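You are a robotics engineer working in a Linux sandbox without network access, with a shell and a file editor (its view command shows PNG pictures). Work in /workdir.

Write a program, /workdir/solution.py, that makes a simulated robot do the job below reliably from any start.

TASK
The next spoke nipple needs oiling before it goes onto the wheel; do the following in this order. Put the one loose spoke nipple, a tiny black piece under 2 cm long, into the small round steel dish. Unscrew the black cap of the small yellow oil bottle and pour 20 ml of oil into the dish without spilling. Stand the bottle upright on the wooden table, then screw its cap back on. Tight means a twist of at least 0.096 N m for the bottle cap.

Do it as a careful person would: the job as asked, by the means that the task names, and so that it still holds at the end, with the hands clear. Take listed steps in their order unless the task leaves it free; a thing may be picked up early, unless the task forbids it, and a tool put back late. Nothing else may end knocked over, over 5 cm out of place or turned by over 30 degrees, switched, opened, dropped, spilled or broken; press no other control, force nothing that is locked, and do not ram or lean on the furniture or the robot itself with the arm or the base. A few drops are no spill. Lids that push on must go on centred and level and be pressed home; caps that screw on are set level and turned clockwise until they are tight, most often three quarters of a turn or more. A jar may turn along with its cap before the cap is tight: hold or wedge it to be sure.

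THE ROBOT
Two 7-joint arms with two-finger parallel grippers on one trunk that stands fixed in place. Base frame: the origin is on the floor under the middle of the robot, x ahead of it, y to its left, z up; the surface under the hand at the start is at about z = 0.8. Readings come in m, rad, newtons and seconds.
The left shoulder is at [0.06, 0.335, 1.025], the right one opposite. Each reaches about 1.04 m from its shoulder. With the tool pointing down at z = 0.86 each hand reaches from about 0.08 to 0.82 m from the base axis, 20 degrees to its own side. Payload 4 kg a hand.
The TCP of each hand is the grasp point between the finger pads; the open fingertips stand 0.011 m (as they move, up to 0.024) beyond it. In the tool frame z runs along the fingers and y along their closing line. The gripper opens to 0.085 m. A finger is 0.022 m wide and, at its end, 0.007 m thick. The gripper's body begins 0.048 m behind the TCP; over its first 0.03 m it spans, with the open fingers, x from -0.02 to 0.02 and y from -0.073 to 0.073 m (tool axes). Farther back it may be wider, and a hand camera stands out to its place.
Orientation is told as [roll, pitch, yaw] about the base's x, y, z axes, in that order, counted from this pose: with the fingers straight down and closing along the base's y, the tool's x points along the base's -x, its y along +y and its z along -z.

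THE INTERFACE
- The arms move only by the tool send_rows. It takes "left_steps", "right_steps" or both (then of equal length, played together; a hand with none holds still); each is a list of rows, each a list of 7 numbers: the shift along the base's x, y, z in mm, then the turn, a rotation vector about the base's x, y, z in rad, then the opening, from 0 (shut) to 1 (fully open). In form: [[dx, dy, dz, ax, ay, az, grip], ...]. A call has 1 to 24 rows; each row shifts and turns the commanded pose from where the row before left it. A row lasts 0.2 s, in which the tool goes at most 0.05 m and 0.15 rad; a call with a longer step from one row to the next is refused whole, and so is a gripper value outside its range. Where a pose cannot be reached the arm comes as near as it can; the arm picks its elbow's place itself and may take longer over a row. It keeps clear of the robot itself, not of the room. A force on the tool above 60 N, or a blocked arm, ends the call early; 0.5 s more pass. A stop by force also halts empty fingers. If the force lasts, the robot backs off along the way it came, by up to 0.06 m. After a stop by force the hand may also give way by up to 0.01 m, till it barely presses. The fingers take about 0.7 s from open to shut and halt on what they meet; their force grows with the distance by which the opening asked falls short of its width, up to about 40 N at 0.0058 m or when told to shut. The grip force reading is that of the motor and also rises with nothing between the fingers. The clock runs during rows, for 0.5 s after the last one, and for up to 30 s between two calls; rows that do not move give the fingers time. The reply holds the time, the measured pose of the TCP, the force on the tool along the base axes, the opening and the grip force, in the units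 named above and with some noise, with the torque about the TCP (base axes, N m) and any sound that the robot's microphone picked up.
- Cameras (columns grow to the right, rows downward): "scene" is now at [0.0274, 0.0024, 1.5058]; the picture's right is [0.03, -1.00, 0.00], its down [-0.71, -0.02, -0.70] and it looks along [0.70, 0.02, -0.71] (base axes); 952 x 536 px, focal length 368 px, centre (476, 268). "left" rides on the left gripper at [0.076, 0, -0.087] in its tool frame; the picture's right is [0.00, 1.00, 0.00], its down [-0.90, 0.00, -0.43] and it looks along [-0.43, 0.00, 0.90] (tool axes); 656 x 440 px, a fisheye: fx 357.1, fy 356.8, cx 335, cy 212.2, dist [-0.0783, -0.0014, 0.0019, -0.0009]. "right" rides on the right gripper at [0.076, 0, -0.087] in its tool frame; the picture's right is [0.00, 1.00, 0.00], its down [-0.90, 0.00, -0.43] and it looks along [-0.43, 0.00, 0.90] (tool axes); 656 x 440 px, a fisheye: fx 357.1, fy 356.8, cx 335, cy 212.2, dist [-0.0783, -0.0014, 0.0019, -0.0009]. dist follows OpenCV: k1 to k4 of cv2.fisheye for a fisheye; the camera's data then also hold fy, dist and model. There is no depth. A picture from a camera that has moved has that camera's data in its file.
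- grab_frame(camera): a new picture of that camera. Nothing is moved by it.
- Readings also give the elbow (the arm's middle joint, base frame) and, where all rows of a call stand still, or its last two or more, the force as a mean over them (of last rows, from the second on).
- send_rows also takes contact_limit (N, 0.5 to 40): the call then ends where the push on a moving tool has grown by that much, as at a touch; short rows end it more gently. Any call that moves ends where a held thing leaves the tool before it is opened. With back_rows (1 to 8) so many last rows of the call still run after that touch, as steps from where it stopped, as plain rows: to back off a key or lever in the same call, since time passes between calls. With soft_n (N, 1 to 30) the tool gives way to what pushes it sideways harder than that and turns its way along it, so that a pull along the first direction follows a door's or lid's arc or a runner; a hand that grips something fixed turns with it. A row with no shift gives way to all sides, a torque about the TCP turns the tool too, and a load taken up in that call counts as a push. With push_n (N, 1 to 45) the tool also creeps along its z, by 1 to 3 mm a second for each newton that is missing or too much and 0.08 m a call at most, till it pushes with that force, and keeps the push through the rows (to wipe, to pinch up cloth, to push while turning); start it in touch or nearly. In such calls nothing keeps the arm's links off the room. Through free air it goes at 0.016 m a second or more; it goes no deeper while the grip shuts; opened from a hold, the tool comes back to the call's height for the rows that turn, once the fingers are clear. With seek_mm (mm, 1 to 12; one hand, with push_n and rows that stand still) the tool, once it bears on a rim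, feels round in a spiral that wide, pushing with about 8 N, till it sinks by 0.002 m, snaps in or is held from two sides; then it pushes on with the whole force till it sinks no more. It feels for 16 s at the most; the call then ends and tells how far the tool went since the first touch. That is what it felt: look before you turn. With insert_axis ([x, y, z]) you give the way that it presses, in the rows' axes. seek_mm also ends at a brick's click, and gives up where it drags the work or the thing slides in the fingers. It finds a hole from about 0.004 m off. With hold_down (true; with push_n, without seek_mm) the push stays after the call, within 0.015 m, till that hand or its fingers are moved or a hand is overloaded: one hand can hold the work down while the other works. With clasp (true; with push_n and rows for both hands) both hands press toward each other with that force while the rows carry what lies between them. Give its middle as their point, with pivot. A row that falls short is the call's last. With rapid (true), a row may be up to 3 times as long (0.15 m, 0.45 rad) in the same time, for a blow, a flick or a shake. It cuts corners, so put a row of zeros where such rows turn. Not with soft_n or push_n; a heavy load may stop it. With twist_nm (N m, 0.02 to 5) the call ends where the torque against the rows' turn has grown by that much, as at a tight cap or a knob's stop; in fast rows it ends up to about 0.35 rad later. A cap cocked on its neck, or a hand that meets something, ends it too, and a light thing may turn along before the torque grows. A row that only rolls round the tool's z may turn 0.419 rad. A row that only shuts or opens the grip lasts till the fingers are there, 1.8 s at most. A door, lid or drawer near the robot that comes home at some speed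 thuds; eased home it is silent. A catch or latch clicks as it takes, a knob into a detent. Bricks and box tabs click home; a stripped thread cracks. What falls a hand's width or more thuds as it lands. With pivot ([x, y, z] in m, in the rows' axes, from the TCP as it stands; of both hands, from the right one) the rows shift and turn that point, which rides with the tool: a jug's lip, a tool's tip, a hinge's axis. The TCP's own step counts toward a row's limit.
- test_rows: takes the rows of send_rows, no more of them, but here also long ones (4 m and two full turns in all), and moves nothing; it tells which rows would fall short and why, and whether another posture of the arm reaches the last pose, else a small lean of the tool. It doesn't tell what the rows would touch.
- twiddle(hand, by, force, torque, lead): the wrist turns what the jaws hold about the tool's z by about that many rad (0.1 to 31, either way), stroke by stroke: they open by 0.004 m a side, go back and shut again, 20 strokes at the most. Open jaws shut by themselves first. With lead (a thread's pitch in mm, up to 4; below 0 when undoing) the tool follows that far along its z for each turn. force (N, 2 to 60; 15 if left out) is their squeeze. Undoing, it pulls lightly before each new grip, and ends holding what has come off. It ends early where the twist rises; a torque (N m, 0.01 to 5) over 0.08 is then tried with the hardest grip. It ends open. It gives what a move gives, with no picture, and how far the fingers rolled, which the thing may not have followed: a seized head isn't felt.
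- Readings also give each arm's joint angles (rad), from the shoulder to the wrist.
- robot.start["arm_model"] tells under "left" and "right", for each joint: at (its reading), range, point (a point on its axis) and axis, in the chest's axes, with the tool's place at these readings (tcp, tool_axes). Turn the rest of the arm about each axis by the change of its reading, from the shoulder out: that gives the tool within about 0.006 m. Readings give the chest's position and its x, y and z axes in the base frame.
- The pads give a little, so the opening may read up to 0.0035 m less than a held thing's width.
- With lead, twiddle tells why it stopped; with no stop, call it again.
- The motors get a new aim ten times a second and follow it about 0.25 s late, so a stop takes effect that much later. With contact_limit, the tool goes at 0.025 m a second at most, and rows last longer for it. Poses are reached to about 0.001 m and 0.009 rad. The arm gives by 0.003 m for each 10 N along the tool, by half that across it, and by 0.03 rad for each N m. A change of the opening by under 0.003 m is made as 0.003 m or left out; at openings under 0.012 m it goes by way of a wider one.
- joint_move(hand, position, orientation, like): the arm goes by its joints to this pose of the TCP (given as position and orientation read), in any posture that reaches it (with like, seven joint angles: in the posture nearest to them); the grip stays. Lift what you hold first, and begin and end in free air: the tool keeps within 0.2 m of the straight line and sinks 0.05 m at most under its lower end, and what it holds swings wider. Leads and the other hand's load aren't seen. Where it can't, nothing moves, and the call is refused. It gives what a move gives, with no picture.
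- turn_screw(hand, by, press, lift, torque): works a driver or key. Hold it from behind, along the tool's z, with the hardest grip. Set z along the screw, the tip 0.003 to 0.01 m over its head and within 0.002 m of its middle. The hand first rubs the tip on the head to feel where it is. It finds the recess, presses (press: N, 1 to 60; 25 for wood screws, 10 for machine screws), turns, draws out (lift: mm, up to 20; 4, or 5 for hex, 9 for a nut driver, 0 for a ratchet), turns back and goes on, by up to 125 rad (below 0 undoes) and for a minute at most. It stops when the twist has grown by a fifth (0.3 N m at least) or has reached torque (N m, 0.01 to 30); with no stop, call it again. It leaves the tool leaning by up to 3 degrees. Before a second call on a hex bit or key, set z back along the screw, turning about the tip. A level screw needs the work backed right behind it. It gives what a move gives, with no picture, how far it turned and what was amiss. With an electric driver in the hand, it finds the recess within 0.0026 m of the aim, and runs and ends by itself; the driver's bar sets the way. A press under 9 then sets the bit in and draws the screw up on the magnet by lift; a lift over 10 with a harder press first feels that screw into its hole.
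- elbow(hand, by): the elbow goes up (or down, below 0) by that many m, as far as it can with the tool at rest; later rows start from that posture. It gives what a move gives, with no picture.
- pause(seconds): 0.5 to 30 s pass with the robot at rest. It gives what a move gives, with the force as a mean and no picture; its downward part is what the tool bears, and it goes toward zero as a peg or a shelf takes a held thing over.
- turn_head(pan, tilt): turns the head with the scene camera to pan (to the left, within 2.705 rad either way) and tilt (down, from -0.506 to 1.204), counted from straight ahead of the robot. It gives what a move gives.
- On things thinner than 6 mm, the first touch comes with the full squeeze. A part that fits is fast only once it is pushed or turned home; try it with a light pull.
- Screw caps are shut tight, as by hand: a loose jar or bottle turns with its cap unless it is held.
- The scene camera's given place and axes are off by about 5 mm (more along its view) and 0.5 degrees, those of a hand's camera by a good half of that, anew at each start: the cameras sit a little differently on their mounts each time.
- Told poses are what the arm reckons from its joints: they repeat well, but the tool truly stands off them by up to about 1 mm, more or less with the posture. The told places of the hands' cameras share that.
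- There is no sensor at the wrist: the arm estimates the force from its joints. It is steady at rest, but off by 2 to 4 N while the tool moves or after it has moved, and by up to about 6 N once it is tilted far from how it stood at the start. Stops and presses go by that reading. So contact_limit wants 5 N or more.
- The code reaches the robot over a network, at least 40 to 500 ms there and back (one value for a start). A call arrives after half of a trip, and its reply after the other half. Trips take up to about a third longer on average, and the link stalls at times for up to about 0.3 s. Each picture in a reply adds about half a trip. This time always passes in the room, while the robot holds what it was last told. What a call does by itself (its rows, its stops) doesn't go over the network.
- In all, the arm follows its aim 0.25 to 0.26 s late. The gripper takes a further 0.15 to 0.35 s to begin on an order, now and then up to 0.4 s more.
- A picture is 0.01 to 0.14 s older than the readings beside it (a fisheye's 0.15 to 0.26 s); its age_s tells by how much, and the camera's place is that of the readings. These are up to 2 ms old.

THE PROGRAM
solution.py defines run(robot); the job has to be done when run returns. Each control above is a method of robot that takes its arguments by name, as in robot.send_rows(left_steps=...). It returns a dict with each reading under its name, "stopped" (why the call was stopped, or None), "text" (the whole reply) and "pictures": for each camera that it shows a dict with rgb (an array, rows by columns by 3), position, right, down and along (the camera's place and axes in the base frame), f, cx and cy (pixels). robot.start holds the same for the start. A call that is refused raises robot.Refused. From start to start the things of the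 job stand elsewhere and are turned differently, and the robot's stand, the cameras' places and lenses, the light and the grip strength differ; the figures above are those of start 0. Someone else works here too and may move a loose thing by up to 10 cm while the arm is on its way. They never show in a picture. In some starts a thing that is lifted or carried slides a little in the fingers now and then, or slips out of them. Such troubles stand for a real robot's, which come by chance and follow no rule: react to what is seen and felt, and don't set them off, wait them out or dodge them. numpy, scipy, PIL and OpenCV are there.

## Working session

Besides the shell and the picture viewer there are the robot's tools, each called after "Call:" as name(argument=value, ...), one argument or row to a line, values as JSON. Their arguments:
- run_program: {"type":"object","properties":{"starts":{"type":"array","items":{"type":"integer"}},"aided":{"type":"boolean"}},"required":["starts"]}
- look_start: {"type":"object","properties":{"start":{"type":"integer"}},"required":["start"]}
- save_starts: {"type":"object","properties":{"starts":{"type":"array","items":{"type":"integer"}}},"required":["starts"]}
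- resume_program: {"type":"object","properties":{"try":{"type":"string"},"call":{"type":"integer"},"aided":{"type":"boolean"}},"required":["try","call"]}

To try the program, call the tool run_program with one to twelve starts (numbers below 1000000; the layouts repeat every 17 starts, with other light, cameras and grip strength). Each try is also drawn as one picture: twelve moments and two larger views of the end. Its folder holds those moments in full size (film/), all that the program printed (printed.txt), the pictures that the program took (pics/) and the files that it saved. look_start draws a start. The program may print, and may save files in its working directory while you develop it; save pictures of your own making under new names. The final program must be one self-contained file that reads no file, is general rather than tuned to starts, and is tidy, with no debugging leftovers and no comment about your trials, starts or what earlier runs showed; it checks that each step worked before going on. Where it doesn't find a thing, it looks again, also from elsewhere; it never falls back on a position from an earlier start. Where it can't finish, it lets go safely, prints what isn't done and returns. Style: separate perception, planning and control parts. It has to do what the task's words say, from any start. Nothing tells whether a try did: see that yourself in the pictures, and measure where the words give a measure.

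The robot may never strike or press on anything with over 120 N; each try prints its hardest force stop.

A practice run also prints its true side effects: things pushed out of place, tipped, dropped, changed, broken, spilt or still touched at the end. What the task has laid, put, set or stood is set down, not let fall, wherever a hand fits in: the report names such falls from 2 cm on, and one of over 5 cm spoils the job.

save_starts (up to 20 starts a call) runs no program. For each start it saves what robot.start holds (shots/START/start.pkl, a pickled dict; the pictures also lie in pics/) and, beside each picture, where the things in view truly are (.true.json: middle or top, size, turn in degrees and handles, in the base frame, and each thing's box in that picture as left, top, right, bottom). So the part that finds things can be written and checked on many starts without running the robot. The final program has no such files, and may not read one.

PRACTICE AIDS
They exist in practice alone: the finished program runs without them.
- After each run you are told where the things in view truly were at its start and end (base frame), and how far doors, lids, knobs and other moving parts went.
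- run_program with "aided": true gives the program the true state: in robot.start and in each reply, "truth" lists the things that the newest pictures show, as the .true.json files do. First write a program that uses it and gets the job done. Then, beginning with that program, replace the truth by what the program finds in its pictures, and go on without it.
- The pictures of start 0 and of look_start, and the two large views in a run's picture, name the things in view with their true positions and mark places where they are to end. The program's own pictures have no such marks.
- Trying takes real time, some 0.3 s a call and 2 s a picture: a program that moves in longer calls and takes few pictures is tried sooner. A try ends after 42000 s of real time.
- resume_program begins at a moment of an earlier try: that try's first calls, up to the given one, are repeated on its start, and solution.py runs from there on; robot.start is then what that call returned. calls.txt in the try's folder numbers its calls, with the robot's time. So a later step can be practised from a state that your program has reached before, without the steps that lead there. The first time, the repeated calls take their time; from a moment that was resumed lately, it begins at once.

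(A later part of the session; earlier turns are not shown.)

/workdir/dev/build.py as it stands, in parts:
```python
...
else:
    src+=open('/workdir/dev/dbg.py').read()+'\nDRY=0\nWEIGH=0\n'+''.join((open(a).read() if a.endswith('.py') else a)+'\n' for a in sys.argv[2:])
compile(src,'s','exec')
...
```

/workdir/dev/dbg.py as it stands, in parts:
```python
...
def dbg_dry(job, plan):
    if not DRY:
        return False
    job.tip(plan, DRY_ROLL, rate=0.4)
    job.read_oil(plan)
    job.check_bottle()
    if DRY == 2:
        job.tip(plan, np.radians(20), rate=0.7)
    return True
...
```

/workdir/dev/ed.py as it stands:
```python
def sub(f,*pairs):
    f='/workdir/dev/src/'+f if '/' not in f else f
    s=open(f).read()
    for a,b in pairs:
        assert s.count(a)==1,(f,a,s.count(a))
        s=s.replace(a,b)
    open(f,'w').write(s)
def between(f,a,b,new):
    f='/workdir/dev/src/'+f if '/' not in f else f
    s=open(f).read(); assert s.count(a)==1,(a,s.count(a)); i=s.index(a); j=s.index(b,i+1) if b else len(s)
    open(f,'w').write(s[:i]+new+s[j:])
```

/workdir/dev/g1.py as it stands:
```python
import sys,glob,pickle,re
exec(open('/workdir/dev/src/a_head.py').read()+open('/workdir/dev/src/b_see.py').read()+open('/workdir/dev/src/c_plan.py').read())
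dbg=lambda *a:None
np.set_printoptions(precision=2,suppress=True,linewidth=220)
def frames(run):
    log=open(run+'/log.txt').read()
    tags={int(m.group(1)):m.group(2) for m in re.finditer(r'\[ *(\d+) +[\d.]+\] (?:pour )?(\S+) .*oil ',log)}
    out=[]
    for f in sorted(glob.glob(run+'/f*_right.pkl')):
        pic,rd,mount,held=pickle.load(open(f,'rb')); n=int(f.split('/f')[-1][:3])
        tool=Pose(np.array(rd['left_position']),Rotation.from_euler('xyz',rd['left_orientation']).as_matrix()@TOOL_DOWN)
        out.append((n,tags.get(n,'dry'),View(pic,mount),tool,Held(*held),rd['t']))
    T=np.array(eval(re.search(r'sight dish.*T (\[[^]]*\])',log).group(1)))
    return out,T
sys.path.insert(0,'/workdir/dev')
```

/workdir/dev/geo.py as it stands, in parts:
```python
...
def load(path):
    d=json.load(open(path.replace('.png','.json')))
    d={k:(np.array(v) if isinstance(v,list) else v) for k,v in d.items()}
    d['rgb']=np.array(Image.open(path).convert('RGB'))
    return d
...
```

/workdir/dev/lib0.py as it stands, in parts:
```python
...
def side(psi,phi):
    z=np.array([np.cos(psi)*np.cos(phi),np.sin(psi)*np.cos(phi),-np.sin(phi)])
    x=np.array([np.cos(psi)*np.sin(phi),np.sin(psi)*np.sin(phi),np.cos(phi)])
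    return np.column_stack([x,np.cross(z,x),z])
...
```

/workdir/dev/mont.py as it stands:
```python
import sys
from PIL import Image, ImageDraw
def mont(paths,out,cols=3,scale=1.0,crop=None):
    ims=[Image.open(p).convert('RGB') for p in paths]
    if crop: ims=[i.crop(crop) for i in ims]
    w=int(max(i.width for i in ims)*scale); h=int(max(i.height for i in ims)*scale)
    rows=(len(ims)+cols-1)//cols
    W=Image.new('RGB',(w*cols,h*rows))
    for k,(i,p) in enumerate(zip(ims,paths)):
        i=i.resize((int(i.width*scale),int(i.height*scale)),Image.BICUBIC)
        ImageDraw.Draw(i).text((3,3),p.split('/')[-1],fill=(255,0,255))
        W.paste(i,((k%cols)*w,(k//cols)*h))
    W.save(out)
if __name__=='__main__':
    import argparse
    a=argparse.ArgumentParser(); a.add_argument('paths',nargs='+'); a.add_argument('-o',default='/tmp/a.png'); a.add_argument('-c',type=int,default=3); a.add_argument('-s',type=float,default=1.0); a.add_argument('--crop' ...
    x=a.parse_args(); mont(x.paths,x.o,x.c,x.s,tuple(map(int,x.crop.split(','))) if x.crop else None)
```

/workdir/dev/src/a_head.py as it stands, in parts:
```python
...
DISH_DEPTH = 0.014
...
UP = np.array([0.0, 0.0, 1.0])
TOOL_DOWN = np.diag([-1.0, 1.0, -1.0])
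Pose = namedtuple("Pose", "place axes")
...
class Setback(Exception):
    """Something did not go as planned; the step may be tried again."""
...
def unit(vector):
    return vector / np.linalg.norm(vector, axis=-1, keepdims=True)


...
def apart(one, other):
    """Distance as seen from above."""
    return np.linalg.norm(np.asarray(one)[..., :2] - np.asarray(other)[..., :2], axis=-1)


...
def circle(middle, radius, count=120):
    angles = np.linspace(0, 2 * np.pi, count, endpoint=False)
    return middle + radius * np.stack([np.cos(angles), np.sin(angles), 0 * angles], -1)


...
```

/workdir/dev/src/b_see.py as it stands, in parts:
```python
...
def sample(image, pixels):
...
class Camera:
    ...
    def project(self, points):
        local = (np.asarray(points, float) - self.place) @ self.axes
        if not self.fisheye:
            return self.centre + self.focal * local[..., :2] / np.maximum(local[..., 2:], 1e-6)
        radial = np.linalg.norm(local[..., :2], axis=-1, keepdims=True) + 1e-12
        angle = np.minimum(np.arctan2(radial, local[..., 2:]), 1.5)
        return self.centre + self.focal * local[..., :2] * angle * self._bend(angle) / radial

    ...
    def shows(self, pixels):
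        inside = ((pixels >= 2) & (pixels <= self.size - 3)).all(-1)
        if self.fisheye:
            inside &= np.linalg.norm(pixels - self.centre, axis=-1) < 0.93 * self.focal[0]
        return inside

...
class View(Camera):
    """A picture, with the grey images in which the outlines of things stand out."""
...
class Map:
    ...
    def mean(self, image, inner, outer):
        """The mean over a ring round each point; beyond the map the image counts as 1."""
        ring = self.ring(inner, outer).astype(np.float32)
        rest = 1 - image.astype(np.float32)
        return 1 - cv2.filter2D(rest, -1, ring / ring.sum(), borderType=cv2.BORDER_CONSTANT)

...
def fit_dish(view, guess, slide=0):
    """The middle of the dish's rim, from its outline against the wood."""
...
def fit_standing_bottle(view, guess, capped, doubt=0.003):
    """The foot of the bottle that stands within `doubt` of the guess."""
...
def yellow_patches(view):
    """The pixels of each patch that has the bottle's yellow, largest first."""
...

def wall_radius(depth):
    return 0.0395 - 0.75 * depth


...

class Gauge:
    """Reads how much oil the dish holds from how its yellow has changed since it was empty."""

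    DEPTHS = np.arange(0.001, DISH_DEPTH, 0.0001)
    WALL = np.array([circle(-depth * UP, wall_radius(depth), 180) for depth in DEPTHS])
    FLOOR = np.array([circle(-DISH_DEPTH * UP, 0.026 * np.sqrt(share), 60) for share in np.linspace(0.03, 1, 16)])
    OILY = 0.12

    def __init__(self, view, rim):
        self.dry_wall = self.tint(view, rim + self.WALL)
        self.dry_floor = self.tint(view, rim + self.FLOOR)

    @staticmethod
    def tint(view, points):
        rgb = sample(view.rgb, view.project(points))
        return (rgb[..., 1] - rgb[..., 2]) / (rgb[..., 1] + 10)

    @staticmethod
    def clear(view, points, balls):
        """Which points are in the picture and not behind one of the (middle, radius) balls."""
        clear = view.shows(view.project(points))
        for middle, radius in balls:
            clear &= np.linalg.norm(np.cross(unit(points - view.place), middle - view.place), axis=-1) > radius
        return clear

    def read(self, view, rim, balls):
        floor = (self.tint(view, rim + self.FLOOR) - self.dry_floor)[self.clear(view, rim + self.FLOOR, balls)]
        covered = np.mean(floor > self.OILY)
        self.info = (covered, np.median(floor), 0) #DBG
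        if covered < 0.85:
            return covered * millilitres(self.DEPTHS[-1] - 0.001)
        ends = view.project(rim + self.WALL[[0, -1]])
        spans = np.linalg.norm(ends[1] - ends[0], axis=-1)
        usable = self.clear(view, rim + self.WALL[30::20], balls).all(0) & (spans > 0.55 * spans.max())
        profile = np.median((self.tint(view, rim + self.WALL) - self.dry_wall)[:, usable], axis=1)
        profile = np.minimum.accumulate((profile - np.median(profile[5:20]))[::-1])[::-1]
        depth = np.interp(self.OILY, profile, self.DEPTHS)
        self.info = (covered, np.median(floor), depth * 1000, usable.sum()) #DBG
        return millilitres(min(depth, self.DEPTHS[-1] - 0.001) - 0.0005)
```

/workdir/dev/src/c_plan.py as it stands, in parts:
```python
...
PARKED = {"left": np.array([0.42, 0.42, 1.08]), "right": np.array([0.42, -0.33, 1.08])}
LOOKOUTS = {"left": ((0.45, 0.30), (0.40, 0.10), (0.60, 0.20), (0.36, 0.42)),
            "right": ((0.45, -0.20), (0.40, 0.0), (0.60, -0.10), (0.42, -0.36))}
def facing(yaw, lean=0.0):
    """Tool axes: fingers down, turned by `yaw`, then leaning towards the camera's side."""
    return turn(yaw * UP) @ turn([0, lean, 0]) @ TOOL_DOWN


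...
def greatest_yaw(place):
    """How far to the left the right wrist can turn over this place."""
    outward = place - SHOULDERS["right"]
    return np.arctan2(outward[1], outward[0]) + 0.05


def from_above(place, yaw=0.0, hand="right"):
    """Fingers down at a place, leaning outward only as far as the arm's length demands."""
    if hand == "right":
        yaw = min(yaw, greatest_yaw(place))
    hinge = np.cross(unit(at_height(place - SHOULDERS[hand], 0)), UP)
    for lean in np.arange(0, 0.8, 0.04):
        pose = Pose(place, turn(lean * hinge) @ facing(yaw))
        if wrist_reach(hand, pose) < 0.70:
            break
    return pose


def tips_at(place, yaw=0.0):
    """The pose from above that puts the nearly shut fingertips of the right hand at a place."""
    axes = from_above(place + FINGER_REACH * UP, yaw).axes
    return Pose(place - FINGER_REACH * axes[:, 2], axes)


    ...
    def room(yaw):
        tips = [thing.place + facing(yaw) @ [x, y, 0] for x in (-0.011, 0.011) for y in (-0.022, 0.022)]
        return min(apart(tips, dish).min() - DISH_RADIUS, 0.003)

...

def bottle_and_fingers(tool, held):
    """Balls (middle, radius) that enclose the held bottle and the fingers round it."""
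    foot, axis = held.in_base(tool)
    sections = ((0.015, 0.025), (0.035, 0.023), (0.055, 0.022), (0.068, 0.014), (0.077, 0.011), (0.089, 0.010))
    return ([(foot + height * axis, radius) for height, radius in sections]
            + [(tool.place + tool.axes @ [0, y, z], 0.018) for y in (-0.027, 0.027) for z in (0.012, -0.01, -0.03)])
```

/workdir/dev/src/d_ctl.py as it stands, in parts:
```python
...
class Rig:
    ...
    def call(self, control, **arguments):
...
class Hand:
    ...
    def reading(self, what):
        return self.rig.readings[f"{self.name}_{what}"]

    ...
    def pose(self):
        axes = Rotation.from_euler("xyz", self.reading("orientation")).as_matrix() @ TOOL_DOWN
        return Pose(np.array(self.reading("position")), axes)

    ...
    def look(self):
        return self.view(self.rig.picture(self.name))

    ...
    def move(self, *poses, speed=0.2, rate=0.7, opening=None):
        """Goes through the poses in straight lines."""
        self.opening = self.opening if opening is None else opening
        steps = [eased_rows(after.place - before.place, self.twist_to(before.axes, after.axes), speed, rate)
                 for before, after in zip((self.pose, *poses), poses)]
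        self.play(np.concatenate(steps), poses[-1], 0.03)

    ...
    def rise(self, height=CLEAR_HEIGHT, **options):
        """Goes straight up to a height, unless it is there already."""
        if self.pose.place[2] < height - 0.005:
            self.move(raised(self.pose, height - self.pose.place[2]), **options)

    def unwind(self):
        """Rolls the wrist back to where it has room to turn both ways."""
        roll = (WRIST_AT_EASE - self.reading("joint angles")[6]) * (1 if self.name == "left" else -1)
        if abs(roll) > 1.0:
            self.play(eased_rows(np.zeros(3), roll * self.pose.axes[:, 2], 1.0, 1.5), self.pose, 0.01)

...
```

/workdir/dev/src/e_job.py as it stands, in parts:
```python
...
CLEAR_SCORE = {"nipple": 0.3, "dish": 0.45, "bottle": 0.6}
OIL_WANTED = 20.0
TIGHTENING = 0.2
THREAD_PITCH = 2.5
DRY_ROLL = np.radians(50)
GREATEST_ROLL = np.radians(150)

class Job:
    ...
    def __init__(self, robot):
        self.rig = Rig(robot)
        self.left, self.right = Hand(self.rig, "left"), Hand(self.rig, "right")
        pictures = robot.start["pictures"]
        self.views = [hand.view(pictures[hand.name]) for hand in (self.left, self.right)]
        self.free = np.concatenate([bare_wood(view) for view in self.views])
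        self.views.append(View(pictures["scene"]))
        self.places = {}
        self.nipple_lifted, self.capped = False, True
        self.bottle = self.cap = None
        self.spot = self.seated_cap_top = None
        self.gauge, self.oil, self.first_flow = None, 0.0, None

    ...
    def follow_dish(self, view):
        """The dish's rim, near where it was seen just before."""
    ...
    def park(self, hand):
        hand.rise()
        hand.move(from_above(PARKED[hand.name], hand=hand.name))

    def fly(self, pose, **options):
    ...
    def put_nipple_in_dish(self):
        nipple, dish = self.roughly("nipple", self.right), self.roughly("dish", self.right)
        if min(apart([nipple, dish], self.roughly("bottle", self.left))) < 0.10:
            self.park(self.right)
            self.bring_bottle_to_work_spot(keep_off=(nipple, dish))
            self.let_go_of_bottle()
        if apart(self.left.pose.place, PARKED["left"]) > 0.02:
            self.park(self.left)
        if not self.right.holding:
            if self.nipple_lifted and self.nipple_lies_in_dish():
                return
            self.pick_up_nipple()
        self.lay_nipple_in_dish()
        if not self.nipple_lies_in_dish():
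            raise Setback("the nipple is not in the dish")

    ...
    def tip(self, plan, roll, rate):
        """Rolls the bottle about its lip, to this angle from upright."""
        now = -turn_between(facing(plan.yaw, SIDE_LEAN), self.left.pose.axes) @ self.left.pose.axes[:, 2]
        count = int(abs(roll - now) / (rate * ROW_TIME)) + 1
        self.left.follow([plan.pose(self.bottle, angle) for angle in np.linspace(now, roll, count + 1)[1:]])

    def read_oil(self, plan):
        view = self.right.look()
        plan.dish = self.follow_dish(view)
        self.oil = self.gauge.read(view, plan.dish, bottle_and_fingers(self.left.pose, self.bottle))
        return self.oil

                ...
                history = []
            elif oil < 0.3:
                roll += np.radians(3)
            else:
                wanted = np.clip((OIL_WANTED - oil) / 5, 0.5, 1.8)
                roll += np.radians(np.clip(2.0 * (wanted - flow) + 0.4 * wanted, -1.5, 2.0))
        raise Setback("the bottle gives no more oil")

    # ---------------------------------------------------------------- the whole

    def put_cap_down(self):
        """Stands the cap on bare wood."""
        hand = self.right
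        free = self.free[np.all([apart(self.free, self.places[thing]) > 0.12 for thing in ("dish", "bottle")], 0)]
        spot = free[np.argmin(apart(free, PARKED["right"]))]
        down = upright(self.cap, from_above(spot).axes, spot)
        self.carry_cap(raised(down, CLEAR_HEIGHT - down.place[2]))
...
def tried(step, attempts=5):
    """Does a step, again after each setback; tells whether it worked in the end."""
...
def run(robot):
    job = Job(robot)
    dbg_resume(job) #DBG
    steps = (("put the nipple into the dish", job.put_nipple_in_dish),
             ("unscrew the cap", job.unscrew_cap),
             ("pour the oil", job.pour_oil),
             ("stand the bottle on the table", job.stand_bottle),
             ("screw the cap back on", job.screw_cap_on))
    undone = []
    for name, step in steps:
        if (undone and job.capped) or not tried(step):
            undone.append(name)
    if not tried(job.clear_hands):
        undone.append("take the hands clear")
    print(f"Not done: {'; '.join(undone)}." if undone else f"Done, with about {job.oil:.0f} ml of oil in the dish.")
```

```bash
cd /workdir/dev; python3 - <<'E'
from ed import *
between('b_see.py',"def wall_radius(depth):",None,'''class Gauge:
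    """Reads the oil in the dish (ml) by comparing pictures with one of the dry dish from the same side."""

    DEPTHS = np.arange(0.002, 0.0115, 0.0001)
    WALL = np.array([circle(-depth * UP, 0.0395 - 0.75 * depth, 180) for depth in DEPTHS])
    FLOOR = np.concatenate([circle(-DISH_DEPTH * UP, 0.026 * np.sqrt(share), 60)
                            for share in np.linspace(0.03, 1, 16)])
    BY_YELLOW = ((0.3, 0.6, 0.89, 1.5), (3.0, 11.8, 20.0, 37.0))
    BY_DEPTH = ((0.002, 0.00535, 0.0105), (35.5, 20.0, 0.0))

    def __init__(self, view, rim):
        self.dry_wall = self.brightness(view, rim + self.WALL)
        self.dry_floor = self.brightness(view, rim + self.FLOOR)

    @staticmethod
    def brightness(view, points):
        return np.log(sample(view.rgb, view.project(points)) + 4)

    @staticmethod
    def clear(view, points, balls):
        """Which points are in the picture and not behind one of the (middle, radius) balls."""
        clear = view.shows(view.project(points))
        for middle, radius in balls:
            clear &= np.linalg.norm(np.cross(unit(points - view.place), middle - view.place), axis=-1) > radius
        return clear

    def by_colour(self, view, rim, balls):
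        """From how much blue the oil takes out of the floor's colour; it reads low while oil runs in."""
        loss = (self.dry_floor - self.brightness(view, rim + self.FLOOR))[self.clear(view, rim + self.FLOOR, balls)]
        yellow = loss[:, 2] - loss[:, 1]
        self.info = (np.mean(yellow > 0.15), np.median(yellow)) #DBG
        if np.median(yellow) < self.BY_YELLOW[0][0]:
            return self.BY_YELLOW[1][0] * np.mean(yellow > 0.15)
        return np.interp(np.median(yellow), *self.BY_YELLOW)

    def by_level(self, view, rim, balls):
        """From how far under the rim the wall turns dark; it reads true only when the oil is at rest."""
        loss = (self.dry_wall - self.brightness(view, rim + self.WALL))[..., ::2].sum(-1)
        darkening = ndimage.gaussian_filter(loss, (4, 2), order=(1, 0), mode=("nearest", "wrap"))
        top, bottom = view.project(rim + self.WALL[[0, -1]])
        spans = np.linalg.norm(top - bottom, axis=-1)
        usable = self.clear(view, rim + self.WALL[::15], balls).all(0) & (spans > 0.45 * spans.max())
        depth = self.DEPTHS[np.median(darkening[:, usable], axis=1).argmax()]
        self.info += (depth * 1000, usable.sum()) #DBG
        return np.interp(depth, *self.BY_DEPTH)


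''')
between('e_job.py',"    def read_oil(self, plan):","    # ---------------------------------------------------------------- the whole",'''    def look_into_dish(self, plan):
        """A new picture for the gauge, the dish's rim in it, and what may hide parts of the dish."""
        view = self.right.look()
        plan.dish = self.follow_dish(view)
        return view, plan.dish, bottle_and_fingers(self.left.pose, self.bottle)

    def tip_further(self, plan, by, rate, seconds):
        if self.roll + by > GREATEST_ROLL:
            raise Setback("the bottle gives no more oil")
        self.roll += by
        self.tip(plan, self.roll, rate)
        if seconds:
            self.rig.call("pause", seconds=seconds)

    def oil_at_rest(self, plan):
        """Stops the flow, waits for the oil to calm and gauges it."""
        self.tip(plan, self.roll - np.radians(18), rate=0.4)
        for _ in range(4):
            self.rig.call("pause", seconds=3)
            sight = self.look_into_dish(plan)
            colour, level = self.gauge.by_colour(*sight), self.gauge.by_level(*sight)
            dbg("rest %.2f" % np.degrees(self.roll), "oil %.1f %.1f" % (colour, level), np.round(self.gauge.info, 3)) #DBG
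            if level > colour - 4.5:
                break
        return (colour + np.clip(level, colour - 4.5, colour + 4.5)) / 2

    def meter_oil(self, plan):
        """Tips the bottle till most of the oil has run, then adds what is missing in small doses."""
        if dbg_dry(self, plan): return #DBG
        while self.oil < FIRST_DOSE:
            step, wait = (3, 0) if self.oil < 0.1 else (1, 0.8)
            self.tip_further(plan, np.radians(step), rate=0.4, seconds=wait)
            self.oil = self.gauge.by_colour(*self.look_into_dish(plan))
            dbg("pour %.1f" % np.degrees(self.roll), "oil %.1f" % self.oil, np.round(self.gauge.info, 2)) #DBG
        self.rig.call("pause", seconds=2.5)
        self.oil = self.oil_at_rest(plan)
        while self.oil < OIL_WANTED - 0.8:
            self.tip_further(plan, further_roll(self.roll, OIL_WANTED - self.oil), rate=0.12, seconds=4)
            self.oil = self.oil_at_rest(plan)

''')
sub('e_job.py',("self.gauge, self.oil, self.first_flow = None, 0.0, None","self.gauge, self.oil, self.roll = None, 0.0, DRY_ROLL"),
("OIL_WANTED = 20.0\n","OIL_WANTED = 20.0\nFIRST_DOSE = 10.5\n"),("DRY_ROLL = np.radians(50)","DRY_ROLL = np.radians(65)"),("GREATEST_ROLL = np.radians(150)","GREATEST_ROLL = np.radians(140)"),
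("""        hand.move(from_above(PARKED[hand.name], hand=hand.name))
""","""        hand.move(parked(hand.name))

    def get_ready(self):
        \"\"\"Brings both arms into the postures that leave their wrists most room.\"\"\"
        for hand in (self.left, self.right):
            hand.rise(1.04)
            hand.take_posture(parked(hand.name), PARKED_JOINTS[hand.name])
"""),
("""        if apart(self.left.pose.place, PARKED["left"]) > 0.02:
            self.park(self.left)
        if not self.right""","""            self.park(self.left)
        if not self.right"""),
("    undone = []\n","    tried(job.get_ready, attempts=2)\n    undone = []\n"))
sub('c_plan.py',("LOOKOUTS = {",'PARKED_JOINTS = {"left": [-0.2, 0.2, 0.0, 1.55, 0.0, 1.4, 2.55], "right": [0.0, 0.2, 0.0, 1.55, 0.0, 1.4, 2.6]}\nLOOKOUTS = {'),
("def tips_at(","""def parked(hand):
    return Pose(PARKED[hand], facing(0.8 if hand == "left" else -0.5))


def tips_at("""),
("def bottle_and_fingers(","""def further_roll(roll, missing):
    \"\"\"How much further to tip for the missing ml; a degree gives less once the bottle's foot runs dry.\"\"\"
    ml_a_degree = np.interp(np.degrees(roll), (99, 105, 115), (2.4, 1.3, 0.7))
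    return np.radians(np.clip(missing / ml_a_degree, 0.4, 3.0))


def bottle_and_fingers("""),
("""    if hand == "right":
        yaw = min(yaw, greatest_yaw(place))
""","""    yaw = min(yaw, greatest_yaw(place)) if hand == "right" else yaw + 0.6
"""))
sub('d_ctl.py',("    def unwind(self):","""    def take_posture(self, pose, joint_angles):
        \"\"\"Goes to a pose high in the air, with the joints near these angles.\"\"\"
        orientation = Rotation.from_matrix(pose.axes @ TOOL_DOWN).as_euler("xyz")
        self.rig.call("joint_move", hand=self.name, position=pose.place.tolist(),
                      orientation=orientation.tolist(), like=joint_angles)
        dbg("posture", self.name, np.round(self.reading("joint angles"), 2), self.pose.place) #DBG

    def unwind(self):"""))
sub('/workdir/dev/dbg.py',("""    job.tip(plan, DRY_ROLL, rate=0.4)
    job.read_oil(plan)""","""    job.tip(plan, np.radians(50), rate=0.4)
    job.gauge.by_colour(*job.look_into_dish(plan))"""))
E
python3 build.py dev WEIGH=1; cat > /tmp/t.py <<'E'
exec(open('/workdir/dev/g1.py').read())
for s,g in ((35,15),(39,19),(44,21)):
    F,T=frames('/workdir/runs/013_start%d'%s)
    G=Gauge(F[0][2],fit_dish(F[0][2],T,9).place); o=[]
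    for f in F[5:]:
        a=(f[2],fit_dish(f[2],T,9).place,bottle_and_fingers(f[3],f[4]))
        o.append('%s %.1f/%.0f'%(f[1].replace('.00',''),G.by_colour(*a),G.by_level(*a)))
    print(s,g/0.93,' | '.join(o))
E
python3 /tmp/t.py
```

```text
1442 lines
35 16.129032258064516 88 0.0/0 | 89 0.0/17 | 90 0.0/18 | 91 0.0/0 | 92 0.3/32 | 92 1.3/33 | 93 1.6/17 | 93 2.3/32 | 94 3.2/17 | 94 5.2/17 | 95 5.6/32 | 95 6.2/32 | 96 6.7/29 | 96 7.5/0 | 97 8.6/0 | 97 10.3/1 | 98 10.3/1 | 98 11.8/1 | hold 12.9/6 | hold 15.7/17 | hold 15.5/17 | hold 15.5/17 | back 15.7/17 | rest 15.7/17 | rest 15.8/17 | up 15.4/18 | beside 15.7/17
39 20.43010752688172 88 0.0/22 | 89 0.0/21 | 90 0.0/22 | 91 0.1/22 | 92 0.6/21 | 92 1.4/22 | 93 1.7/22 | 93 2.4/22 | 94 3.1/23 | 94 5.9/23 | 95 6.3/23 | 95 6.9/23 | 96 7.2/0 | 96 8.5/0 | 97 9.1/0 | 97 10.6/0 | 98 11.4/4 | 98 12.5/7 | 99 13.4/5 | 99 14.3/6 | 100 14.7/5 | 100 15.5/7 | hold 16.2/8 | hold 20.0/20 | hold 20.0/21 | hold 19.7/20 | back 20.0/20 | rest 20.1/20 | rest 20.2/20 | up 19.4/20 | beside 20.0/19
44 22.58064516129032 88 0.0/19 | 89 0.0/28 | 90 0.0/27 | 91 0.0/16 | 92 0.0/16 | 93 0.0/29 | 94 0.1/16 | 95 0.3/28 | 95 1.5/27 | 96 2.0/17 | 96 2.5/26 | 97 3.7/26 | 97 5.3/28 | 98 5.8/27 | 98 6.8/16 | 99 6.8/26 | 99 7.7/0 | 100 8.6/0 | 100 10.0/1 | 101 10.7/2 | 101 11.7/2 | 102 12.5/1 | 102 13.3/7 | 103 14.0/6 | 103 14.8/7 | 104 15.2/7 | 104 16.2/8 | 105 16.2/9 | 105 20.9/20 | 106 21.1/21 | 106 21.4/22 | 107 21.6/23 | 107 22.7/23 | hold 22.3/23 | hold 22.8/23 | hold 22.9/23 | hold 22.6/23 | back 22.8/23 | rest 23.0/23 | rest 22.9/22 | up 22.8/23 | beside 22.7/23
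```

Call:
run_program(
  starts=[41,25,29,30,31,32],
  aided=true,
)

```text
start 41: the program ran to its end; ended at 368 s after 189 calls; force stops 0; side effects: none; picture: runs/015_start41/film.png
truly, at the start (base frame, m): spoke nipple middle [0.557, -0.121, 0.803], turned -91.0 degrees; nipple dish middle [0.412, -0.12, 0.811], turned -83.0 degrees; oil bottle middle [0.504, 0.184, 0.846], turned 22.0 degrees; lacing table top [0.69, 0.07, 0.8], turned -90.0 degrees; bottle cap middle [0.504, 0.184, 0.888], turned 22.0 degrees; spoke middle [0.598, 0.144, 0.802], turned 176.0 degrees; spoke middle [0.612, 0.134, 0.802], turned 4.0 degrees; spoke middle [0.626, 0.135, 0.802], turned 177.0 degrees; spoke middle [0.654, 0.147, 0.802], turned 5.0 degrees; spoke middle [0.639, 0.118, 0.802], turned 4.0 degrees; spoke middle [0.667, 0.129, 0.802], turned 4.0 degrees; spoke middle [0.681, 0.136, 0.802], turned 177.0 degrees; spoke middle [0.695, 0.128, 0.802], turned 177.0 degrees; spoke middle [0.71, 0.122, 0.802], turned 178.0 degrees; spoke middle [0.724, 0.124, 0.802], turned 178.0 degrees; spoke middle [0.736, 0.132, 0.802], turned 178.0 degrees
truly, at the end (base frame, m): nipple dish middle [0.412, -0.12, 0.811], turned -83.0 degrees; oil bottle middle [0.53, -0.695, 0.924], turned -52.0 degrees; lacing table top [0.69, 0.07, 0.8], turned -90.0 degrees; bottle cap middle [0.53, -0.695, 0.967], turned 40.0 degrees; kitchen scale tare button middle [0.495, -0.624, 0.879], slid to -0.0 (shut 0.0, open 0.002); kitchen scale middle [0.55, -0.71, 0.869], turned 180.0 degrees; spoke middle [0.598, 0.144, 0.802], turned 176.0 degrees; spoke middle [0.612, 0.134, 0.802], turned 4.0 degrees; spoke middle [0.626, 0.135, 0.802], turned 177.0 degrees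; spoke middle [0.639, 0.118, 0.802], turned 4.0 degrees; spoke middle [0.654, 0.147, 0.802], turned 5.0 degrees; spoke middle [0.667, 0.129, 0.802], turned 4.0 degrees; spoke middle [0.681, 0.136, 0.802], turned 177.0 degrees; spoke middle [0.695, 0.128, 0.802], turned 177.0 degrees; spoke middle [0.71, 0.122, 0.802], turned 178.0 degrees; large sprocket middle [0.28, -0.68, 0.861], turned -90.0 degrees
truly, parts that move: kitchen scale tare button slides from 0 (shut) to 2 (open) mm: -0 at the start, -0 to -0 on the way, -0 at the end
Done, with about 20 ml of oil in the dish.

start 25: the program ran to its end; ended at 269 s after 213 calls; force stops 0; side effects: none; picture: runs/015_start25/film.png
truly, at the start (base frame, m): nipple dish middle [0.596, -0.093, 0.811], turned 17.0 degrees; oil bottle middle [0.343, 0.121, 0.846], turned 97.0 degrees; lacing table top [0.64, 0.07, 0.8], turned -90.0 degrees; bottle cap middle [0.343, 0.121, 0.888], turned 97.0 degrees; spoke middle [0.548, 0.144, 0.802], turned 176.0 degrees; spoke middle [0.562, 0.134, 0.802], turned 4.0 degrees; spoke middle [0.576, 0.135, 0.802], turned 177.0 degrees; spoke middle [0.589, 0.118, 0.802], turned 4.0 degrees; spoke middle [0.604, 0.147, 0.802], turned 5.0 degrees; spoke middle [0.617, 0.129, 0.802], turned 4.0 degrees; spoke middle [0.631, 0.136, 0.802], turned 177.0 degrees; spoke middle [0.645, 0.128, 0.802], turned 177.0 degrees; spoke middle [0.66, 0.122, 0.802], turned 178.0 degrees; spoke middle [0.674, 0.124, 0.802], turned 178.0 degrees; spoke middle [0.686, 0.133, 0.802], turned 178.0 degrees; spoke middle [0.701, 0.139, 0.802], turned 5.0 degrees
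truly, at the end (base frame, m): nipple dish middle [0.596, -0.093, 0.811], turned 17.0 degrees; oil bottle middle [0.481, -0.697, 0.924], turned 28.0 degrees; lacing table top [0.64, 0.07, 0.8], turned -90.0 degrees; bottle cap middle [0.481, -0.697, 0.966], turned 28.0 degrees; kitchen scale tare button middle [0.445, -0.624, 0.879], slid to -0.0 (shut 0.0, open 0.002); kitchen scale middle [0.5, -0.71, 0.869], turned 180.0 degrees; spoke middle [0.548, 0.144, 0.802], turned 176.0 degrees; spoke middle [0.562, 0.134, 0.802], turned 4.0 degrees; spoke middle [0.576, 0.135, 0.802], turned 177.0 degrees; spoke middle [0.589, 0.118, 0.802], turned 4.0 degrees; spoke middle [0.604, 0.147, 0.802], turned 5.0 degrees; large sprocket middle [0.23, -0.68, 0.861], turned -90.0 degrees; spoke middle [0.617, 0.129, 0.802], turned 4.0 degrees; pliers middle [0.352, -0.897, 0.868], turned 10.0 degrees; spoke middle [0.631, 0.136, 0.802], turned 177.0 degrees; flat screwdriver middle [0.78, -0.63, 0.875], turned 5.0 degrees
truly, parts that move: kitchen scale tare button slides from 0 (shut) to 2 (open) mm: -0 at the start, -0 to -0 on the way, -0 at the end
Setback: the bottle is nowhere to be seen.
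Setback: the bottle is nowhere to be seen.
Setback: the bottle is nowhere to be seen.
Setback: the bottle is nowhere to be seen.
Setback: the bottle is nowhere to be seen.
Not done: unscrew the cap; pour the oil; stand the bottle on the table; screw the cap back on.

start 29: the program ran to its end; ended at 360 s after 185 calls; force stops 0; side effects: none; picture: runs/015_start29/film.png
truly, at the start (base frame, m): nipple dish middle [0.487, -0.144, 0.811], turned -97.0 degrees; oil bottle middle [0.515, 0.276, 0.846], turned -33.0 degrees; lacing table top [0.69, 0.02, 0.8], turned -90.0 degrees; bottle cap middle [0.515, 0.276, 0.888], turned -33.0 degrees; spoke middle [0.598, 0.094, 0.802], turned 176.0 degrees
truly, at the end (base frame, m): nipple dish middle [0.487, -0.144, 0.811], turned -97.0 degrees; oil bottle middle [0.531, -0.746, 0.924], turned -101.0 degrees; lacing table top [0.69, 0.02, 0.8], turned -90.0 degrees; bottle cap middle [0.531, -0.746, 0.967], turned -5.0 degrees; kitchen scale tare button middle [0.495, -0.674, 0.879], slid to -0.0 (shut 0.0, open 0.002); kitchen scale middle [0.55, -0.76, 0.869], turned 180.0 degrees; spoke middle [0.598, 0.094, 0.802], turned 176.0 degrees; spoke middle [0.612, 0.084, 0.802], turned 4.0 degrees; spoke middle [0.626, 0.085, 0.802], turned 177.0 degrees; spoke middle [0.654, 0.097, 0.802], turned 5.0 degrees; spoke middle [0.639, 0.068, 0.802], turned 4.0 degrees; spoke middle [0.667, 0.079, 0.802], turned 4.0 degrees; spoke middle [0.681, 0.086, 0.802], turned 177.0 degrees; large sprocket middle [0.28, -0.73, 0.861], turned -90.0 degrees; spoke middle [0.695, 0.078, 0.802], turned 177.0 degrees; pliers middle [0.402, -0.947, 0.868], turned 10.0 degrees
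truly, parts that move: kitchen scale tare button slides from 0 (shut) to 2 (open) mm: -0 at the start, -0 to -0 on the way, -0 at the end
Done, with about 20 ml of oil in the dish.

start 30: the program ran to its end; ended at 370 s after 183 calls; force stops 0; side effects: none; picture: runs/015_start30/film.png
truly, at the start (base frame, m): spoke nipple middle [0.507, -0.121, 0.803], turned -91.0 degrees; nipple dish middle [0.407, 0.104, 0.811], turned 100.0 degrees; oil bottle middle [0.366, 0.286, 0.846], turned 70.0 degrees; lacing table top [0.64, 0.07, 0.8], turned -90.0 degrees; bottle cap middle [0.366, 0.286, 0.888], turned 70.0 degrees; spoke middle [0.548, 0.144, 0.802], turned 176.0 degrees; spoke middle [0.562, 0.134, 0.802], turned 4.0 degrees; shop rag middle [0.625, 0.552, 0.801], its own corners [[0.521, 0.594, 0.801], [0.522, 0.594, 0.803], [0.721, 0.603, 0.802], [0.72, 0.605, 0.801]], 52% lying open; spoke middle [0.576, 0.135, 0.802], turned 177.0 degrees; spoke middle [0.589, 0.118, 0.802], turned 4.0 degrees; spoke middle [0.604, 0.147, 0.802], turned 5.0 degrees; spoke middle [0.617, 0.129, 0.802], turned 4.0 degrees; spoke middle [0.631, 0.136, 0.802], turned 177.0 degrees; spoke middle [0.645, 0.128, 0.802], turned 177.0 degrees; spoke middle [0.66, 0.122, 0.802], turned 178.0 degrees; spoke middle [0.674, 0.124, 0.802], turned 178.0 degrees
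truly, at the end (base frame, m): nipple dish middle [0.407, 0.104, 0.811], turned 100.0 degrees; oil bottle middle [0.48, -0.695, 0.924], turned 1.0 degrees; lacing table top [0.64, 0.07, 0.8], turned -90.0 degrees; bottle cap middle [0.48, -0.695, 0.967], turned 91.0 degrees; kitchen scale tare button middle [0.445, -0.624, 0.879], slid to -0.0 (shut 0.0, open 0.002); kitchen scale middle [0.5, -0.71, 0.869], turned 180.0 degrees; spoke middle [0.548, 0.144, 0.802], turned 176.0 degrees; large sprocket middle [0.23, -0.68, 0.861], turned -90.0 degrees; spoke middle [0.562, 0.134, 0.802], turned 4.0 degrees; pliers middle [0.352, -0.897, 0.868], turned 10.0 degrees; spoke middle [0.576, 0.135, 0.802], turned 177.0 degrees; flat screwdriver middle [0.78, -0.63, 0.875], turned 5.0 degrees; small sprocket middle [0.23, -0.8, 0.861], turned -90.0 degrees; spoke middle [0.604, 0.147, 0.802], turned 5.0 degrees; spoke middle [0.589, 0.118, 0.802], turned 4.0 degrees; nipple box lid middle [0.779, -0.787, 0.912], turned to -0.0 degrees (shut 0.0, open 150.0)
truly, parts that move: kitchen scale tare button slides from 0 (shut) to 2 (open) mm: -0 at the start, -0 to -0 on the way, -0 at the end; nipple box lid turns from 0 (shut) to 150 (open) degrees: -0 at the start, -0 to -0 on the way, -0 at the end
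Done, with about 20 ml of oil in the dish.

start 31: the program ran to its end; ended at 361 s after 189 calls; force stops 0; side effects: none; picture: runs/015_start31/film.png
truly, at the start (base frame, m): spoke nipple middle [0.507, -0.221, 0.803], turned -91.0 degrees; nipple dish middle [0.374, -0.002, 0.811], turned 47.0 degrees; oil bottle middle [0.338, 0.25, 0.846], turned -88.0 degrees; lacing table top [0.64, -0.03, 0.8], turned -90.0 degrees; bottle cap middle [0.338, 0.25, 0.888], turned -88.0 degrees; shop rag middle [0.625, 0.452, 0.801], its own corners [[0.521, 0.494, 0.801], [0.522, 0.494, 0.803], [0.721, 0.503, 0.802], [0.72, 0.505, 0.801]], 52% lying open; rim tape middle [0.78, 0.51, 0.816], turned -90.0 degrees; spoke middle [0.548, 0.044, 0.802], turned 176.0 degrees; spoke middle [0.562, 0.034, 0.802], turned 4.0 degrees; spoke middle [0.576, 0.035, 0.802], turned 177.0 degrees; spoke middle [0.589, 0.018, 0.802], turned 4.0 degrees; spoke middle [0.604, 0.047, 0.802], turned 5.0 degrees; spoke middle [0.631, 0.036, 0.802], turned 177.0 degrees; spoke middle [0.617, 0.029, 0.802], turned 4.0 degrees
truly, at the end (base frame, m): nipple dish middle [0.374, -0.002, 0.811], turned 47.0 degrees; oil bottle middle [0.48, -0.797, 0.924], turned -156.0 degrees; lacing table top [0.64, -0.03, 0.8], turned -90.0 degrees; bottle cap middle [0.48, -0.797, 0.967], turned -66.0 degrees; kitchen scale tare button middle [0.445, -0.724, 0.879], slid to -0.0 (shut 0.0, open 0.002); kitchen scale middle [0.5, -0.81, 0.869], turned 180.0 degrees; large sprocket middle [0.23, -0.78, 0.861], turned -90.0 degrees; pliers middle [0.352, -0.997, 0.868], turned 10.0 degrees; flat screwdriver middle [0.78, -0.73, 0.875], turned 5.0 degrees; small sprocket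 middle [0.23, -0.9, 0.861], turned -90.0 degrees; spoke middle [0.548, 0.044, 0.802], turned 176.0 degrees; nipple box lid middle [0.779, -0.887, 0.912], turned to -0.0 degrees (shut 0.0, open 150.0); spoke middle [0.562, 0.034, 0.802], turned 4.0 degrees; spoke middle [0.576, 0.035, 0.802], turned 177.0 degrees; torch middle [0.57, -1.07, 0.882], turned -10.0 degrees; shop rag middle [0.625, 0.452, 0.801], its own corners [[0.521, 0.494, 0.801], [0.522, 0.494, 0.803], [0.721, 0.503, 0.802], [0.72, 0.505, 0.801]], 52% lying open
truly, parts that move: kitchen scale tare button slides from 0 (shut) to 2 (open) mm: -0 at the start, -0 to -0 on the way, -0 at the end; nipple box lid turns from 0 (shut) to 150 (open) degrees: -0 at the start, -0 to -0 on the way, -0 at the end
Done, with about 20 ml of oil in the dish.

start 32: the program ran to its end; ended at 370 s after 173 calls; force stops 0; side effects: none; picture: runs/015_start32/film.png
truly, at the start (base frame, m): nipple dish middle [0.422, -0.249, 0.811], turned -97.0 degrees; oil bottle middle [0.487, 0.028, 0.846], turned 81.0 degrees; lacing table top [0.74, -0.03, 0.8], turned -90.0 degrees; bottle cap middle [0.487, 0.028, 0.888], turned 81.0 degrees; spoke middle [0.648, 0.044, 0.802], turned 176.0 degrees; spoke middle [0.662, 0.034, 0.802], turned 4.0 degrees; spoke middle [0.676, 0.035, 0.802], turned 177.0 degrees; spoke middle [0.689, 0.018, 0.802], turned 4.0 degrees; spoke middle [0.704, 0.047, 0.802], turned 5.0 degrees; spoke middle [0.717, 0.029, 0.802], turned 4.0 degrees; spoke middle [0.731, 0.036, 0.802], turned 177.0 degrees; spoke middle [0.745, 0.028, 0.802], turned 177.0 degrees; spoke middle [0.76, 0.022, 0.802], turned 178.0 degrees
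truly, at the end (base frame, m): nipple dish middle [0.422, -0.249, 0.811], turned -97.0 degrees; oil bottle middle [0.572, -0.777, 0.924], turned 7.0 degrees; lacing table top [0.74, -0.03, 0.8], turned -90.0 degrees; bottle cap middle [0.572, -0.777, 0.967], turned 101.0 degrees; kitchen scale tare button middle [0.545, -0.724, 0.879], slid to -0.0 (shut 0.0, open 0.002); kitchen scale middle [0.6, -0.81, 0.869], turned 180.0 degrees; spoke middle [0.648, 0.044, 0.802], turned 176.0 degrees; spoke middle [0.662, 0.034, 0.802], turned 4.0 degrees; spoke middle [0.676, 0.035, 0.802], turned 177.0 degrees; spoke middle [0.689, 0.018, 0.802], turned 4.0 degrees; spoke middle [0.704, 0.047, 0.802], turned 5.0 degrees; large sprocket middle [0.33, -0.78, 0.861], turned -90.0 degrees; spoke middle [0.717, 0.029, 0.802], turned 4.0 degrees; spoke middle [0.731, 0.036, 0.802], turned 177.0 degrees; pliers middle [0.452, -0.997, 0.868], turned 10.0 degrees; spoke middle [0.745, 0.028, 0.802], turned 177.0 degrees
truly, parts that move: kitchen scale tare button slides from 0 (shut) to 2 (open) mm: -0 at the start, -0 to -0 on the way, -0 at the end
Done, with about 20 ml of oil in the dish.
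```

```bash
cd /workdir; for s in 41 29 30 31 32; do echo "== $s $(grep -E ' rest ' runs/015_start$s/log.txt | sed 's/.*rest//; s/  */ /g' | tr '\n' '|')"; done; grep -h posture runs/015*/log.txt | cut -c1-100|head -4; sed -n '/STEP unscrew/,$p' runs/015_start25/log.txt | cut -c1-200 | head -12; python3 dev/mont.py runs/015_start{41,29,30,31,32}/weight_{before,after}.png -s 0.65 -c 10 --crop 270,40,500,220
```

```text
== 41  98.00 oil 15.1 16.3 [ 0.992 0.716 6.3 112. ]| 99.79 oil 15.3 17.1 [ 0.992 0.723 6.1 109. ]| 101.48 oil 17.6 17.9 [ 0.995 0.807 5.9 114. ]| 102.64 oil 18.6 19.4 [ 0.996 0.84 5.5 114. ]| 103.21 oil 20.2 20.7 [ 0.998 0.899 5.2 102. ]|
== 29  99.00 oil 15.1 16.3 [ 0.991 0.718 6.3 114. ]| 100.78 oil 15.7 16.7 [ 0.993 0.737 6.2 112. ]| 102.62 oil 16.3 18.3 [ 0.994 0.759 5.8 109. ]| 104.19 oil 20.1 20.7 [ 0.997 0.893 5.2 101. ]|
== 30  98.00 oil 15.3 15.9 [ 0.984 0.723 6.4 115. ]| 99.83 oil 15.6 16.3 [ 0.984 0.736 6.3 111. ]| 101.62 oil 17.6 18.3 [ 0.995 0.805 5.8 111. ]| 102.71 oil 20.5 19.8 [ 0.999 0.907 5.4 111. ]|
== 31  101.00 oil 14.5 16.7 [ 0.995 0.697 6.2 101. ]| 103.15 oil 15.5 17.5 [ 0.997 0.732 6. 97. ]| 105.29 oil 17.4 18.3 [ 0.996 0.797 5.8 98. ]| 107.00 oil 20.2 20.7 [ 0.998 0.897 5.2 97. ]|
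== 32  100.00 oil 14.4 15.9 [ 0.989 0.692 6.4 111. ]| 102.18 oil 15.8 17.1 [ 0.993 0.74 6.1 109. ]| 104.15 oil 17.5 17.9 [ 0.995 0.803 5.9 118. ]| 105.73 oil 20.3 19.8 [ 0.997 0.902 5.4 108. ]|
[  1   3.0] posture left [-0.26  0.14 -0.01  1.59  0.    1.41  2.59] [0.4197 0.4204 1.0805]
[  2   5.6] posture right [-0.06  0.12 -0.06  1.62  0.    1.4   2.64] [ 0.4201 -0.3303  1.0798]
[  1   3.2] posture left [-0.26  0.15 -0.02  1.59  0.    1.41  2.59] [0.4202 0.4193 1.0797]
[  2   5.8] posture right [ 0.    0.12  0.01  1.62 -0.    1.4   2.66] [ 0.4199 -0.3299  1.0798]
[ 25  33.5] STEP unscrew_cap
[ 29  41.3] sight bottle  T [0.343, 0.121, 0.846] tilt 0 z [0.8, 0.893]
[ 35  44.3] sight bottle  T [0.343, 0.121, 0.846] tilt 0 z [0.8, 0.893]
[ 38  48.7] mount left [ 0.8104 -0.9678 -2.7088  0.7246  1.1423  1.1316] 0.9800
[ 41  52.6] sight bottle  T [0.343, 0.121, 0.846] tilt 0 z [0.8, 0.893]
[ 47  60.8] sight bottle  T [0.343, 0.121, 0.846] tilt 0 z [0.8, 0.893]
[ 53  69.3] sight bottle  T [0.343, 0.121, 0.846] tilt 0 z [0.8, 0.893]
[ 59  77.4] sight bottle  T [0.343, 0.121, 0.846] tilt 0 z [0.8, 0.893]
[ 59  77.4] SETBACK the bottle is nowhere to be seen
[ 59  77.4] STEP unscrew_cap
[ 62  79.4] sight bottle  T [0.343, 0.121, 0.846] tilt 0 z [0.8, 0.893]
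[ 68  82.1] sight bottle  T [0.343, 0.121, 0.846] tilt 0 z [0.8, 0.893]
```

View /tmp/a.png

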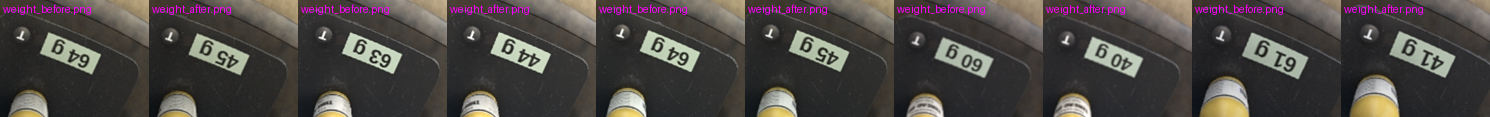

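```bash
cd /workdir; ls runs/015_start25/pics | grep left.png | head -6; P=runs/015_start25/pics; python3 dev/mont.py $(ls $P/*left.png | sed -n '1,3p') -s 0.75 -c 3
```

```text
000_left.png
036_left.png
037_left.png
042_left.png
046_left.png
049_left.png
```

View /tmp/a.png

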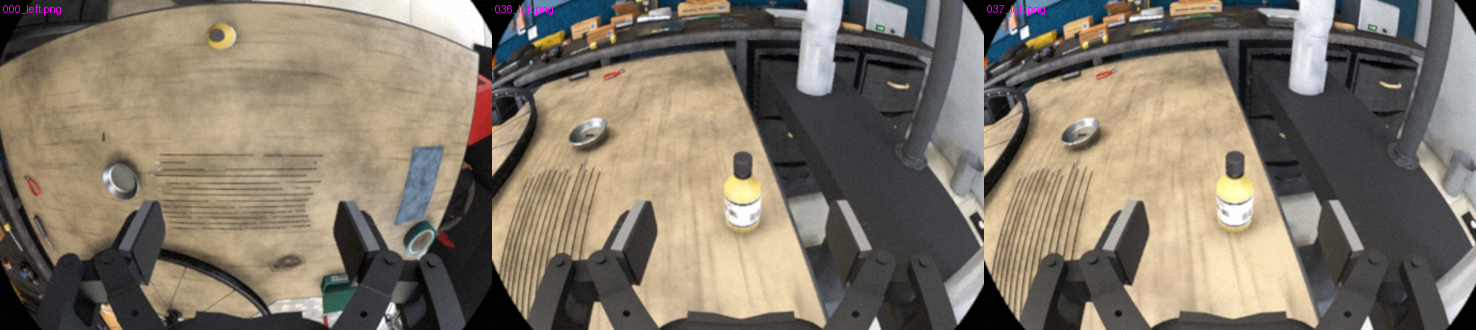

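```bash
cd /workdir/dev; cat > /tmp/t.py <<'E'
exec(open('/workdir/dev/g1.py').read())
import geo
v=View(geo.load('/workdir/runs/015_start25/pics/036_left.png'))
y=ndimage.gaussian_filter(-0.1*v.pale,1.0)
print(np.percentile(y,[50,70,90,99,99.9]))
p=v.project([0.343,0.121,0.863]).astype(int); print(p); print(y[p[1]-24:p[1]+12:4,p[0]-40:p[0]+41:8]); print(v.rgb[p[1],p[0]],v.rgb[p[1],p[0]-50])
print([len(q) for q in yellow_patches(v)])
print(fit_standing_bottle(v,np.array([0.343,0.121,0.8]),True,0.012))
E
python3 /tmp/t.py
```

```text
[0.03 0.15 0.17 0.25 0.5 ]
[338 241]
[[ 0.16  0.17  0.17  0.11 -0.02 -0.03  0.08  0.15  0.16  0.09 -0.05]
 [ 0.16  0.17  0.16  0.12 -0.02 -0.02  0.08  0.16  0.16  0.13 -0.02]
 [ 0.16  0.17  0.16  0.12 -0.   -0.04  0.1   0.16  0.16  0.15 -0.02]
 [ 0.16  0.17  0.16  0.13 -0.02 -0.02  0.12  0.16  0.16  0.15 -0.01]
 [ 0.16  0.16  0.16  0.23  0.04  0.04  0.19  0.16  0.15  0.15  0.01]
 [ 0.18  0.17  0.22  0.36  0.17  0.19  0.34  0.2   0.16  0.15  0.06]
 [ 0.17  0.17  0.33  0.36  0.28  0.28  0.38  0.31  0.16  0.15  0.11]
 [ 0.17  0.17  0.36  0.34  0.3   0.29  0.36  0.36  0.16  0.16  0.14]
 [ 0.17  0.18  0.35  0.31  0.29  0.27  0.33  0.35  0.16  0.17  0.16]]
[240. 222. 150.] [190. 167. 135.]
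[551, 303, 270, 70, 66, 45, 44, 36]
Sighting(place=array([0.35, 0.12, 0.8 ]), score=0.7698412698412699, heading=0.0)
```

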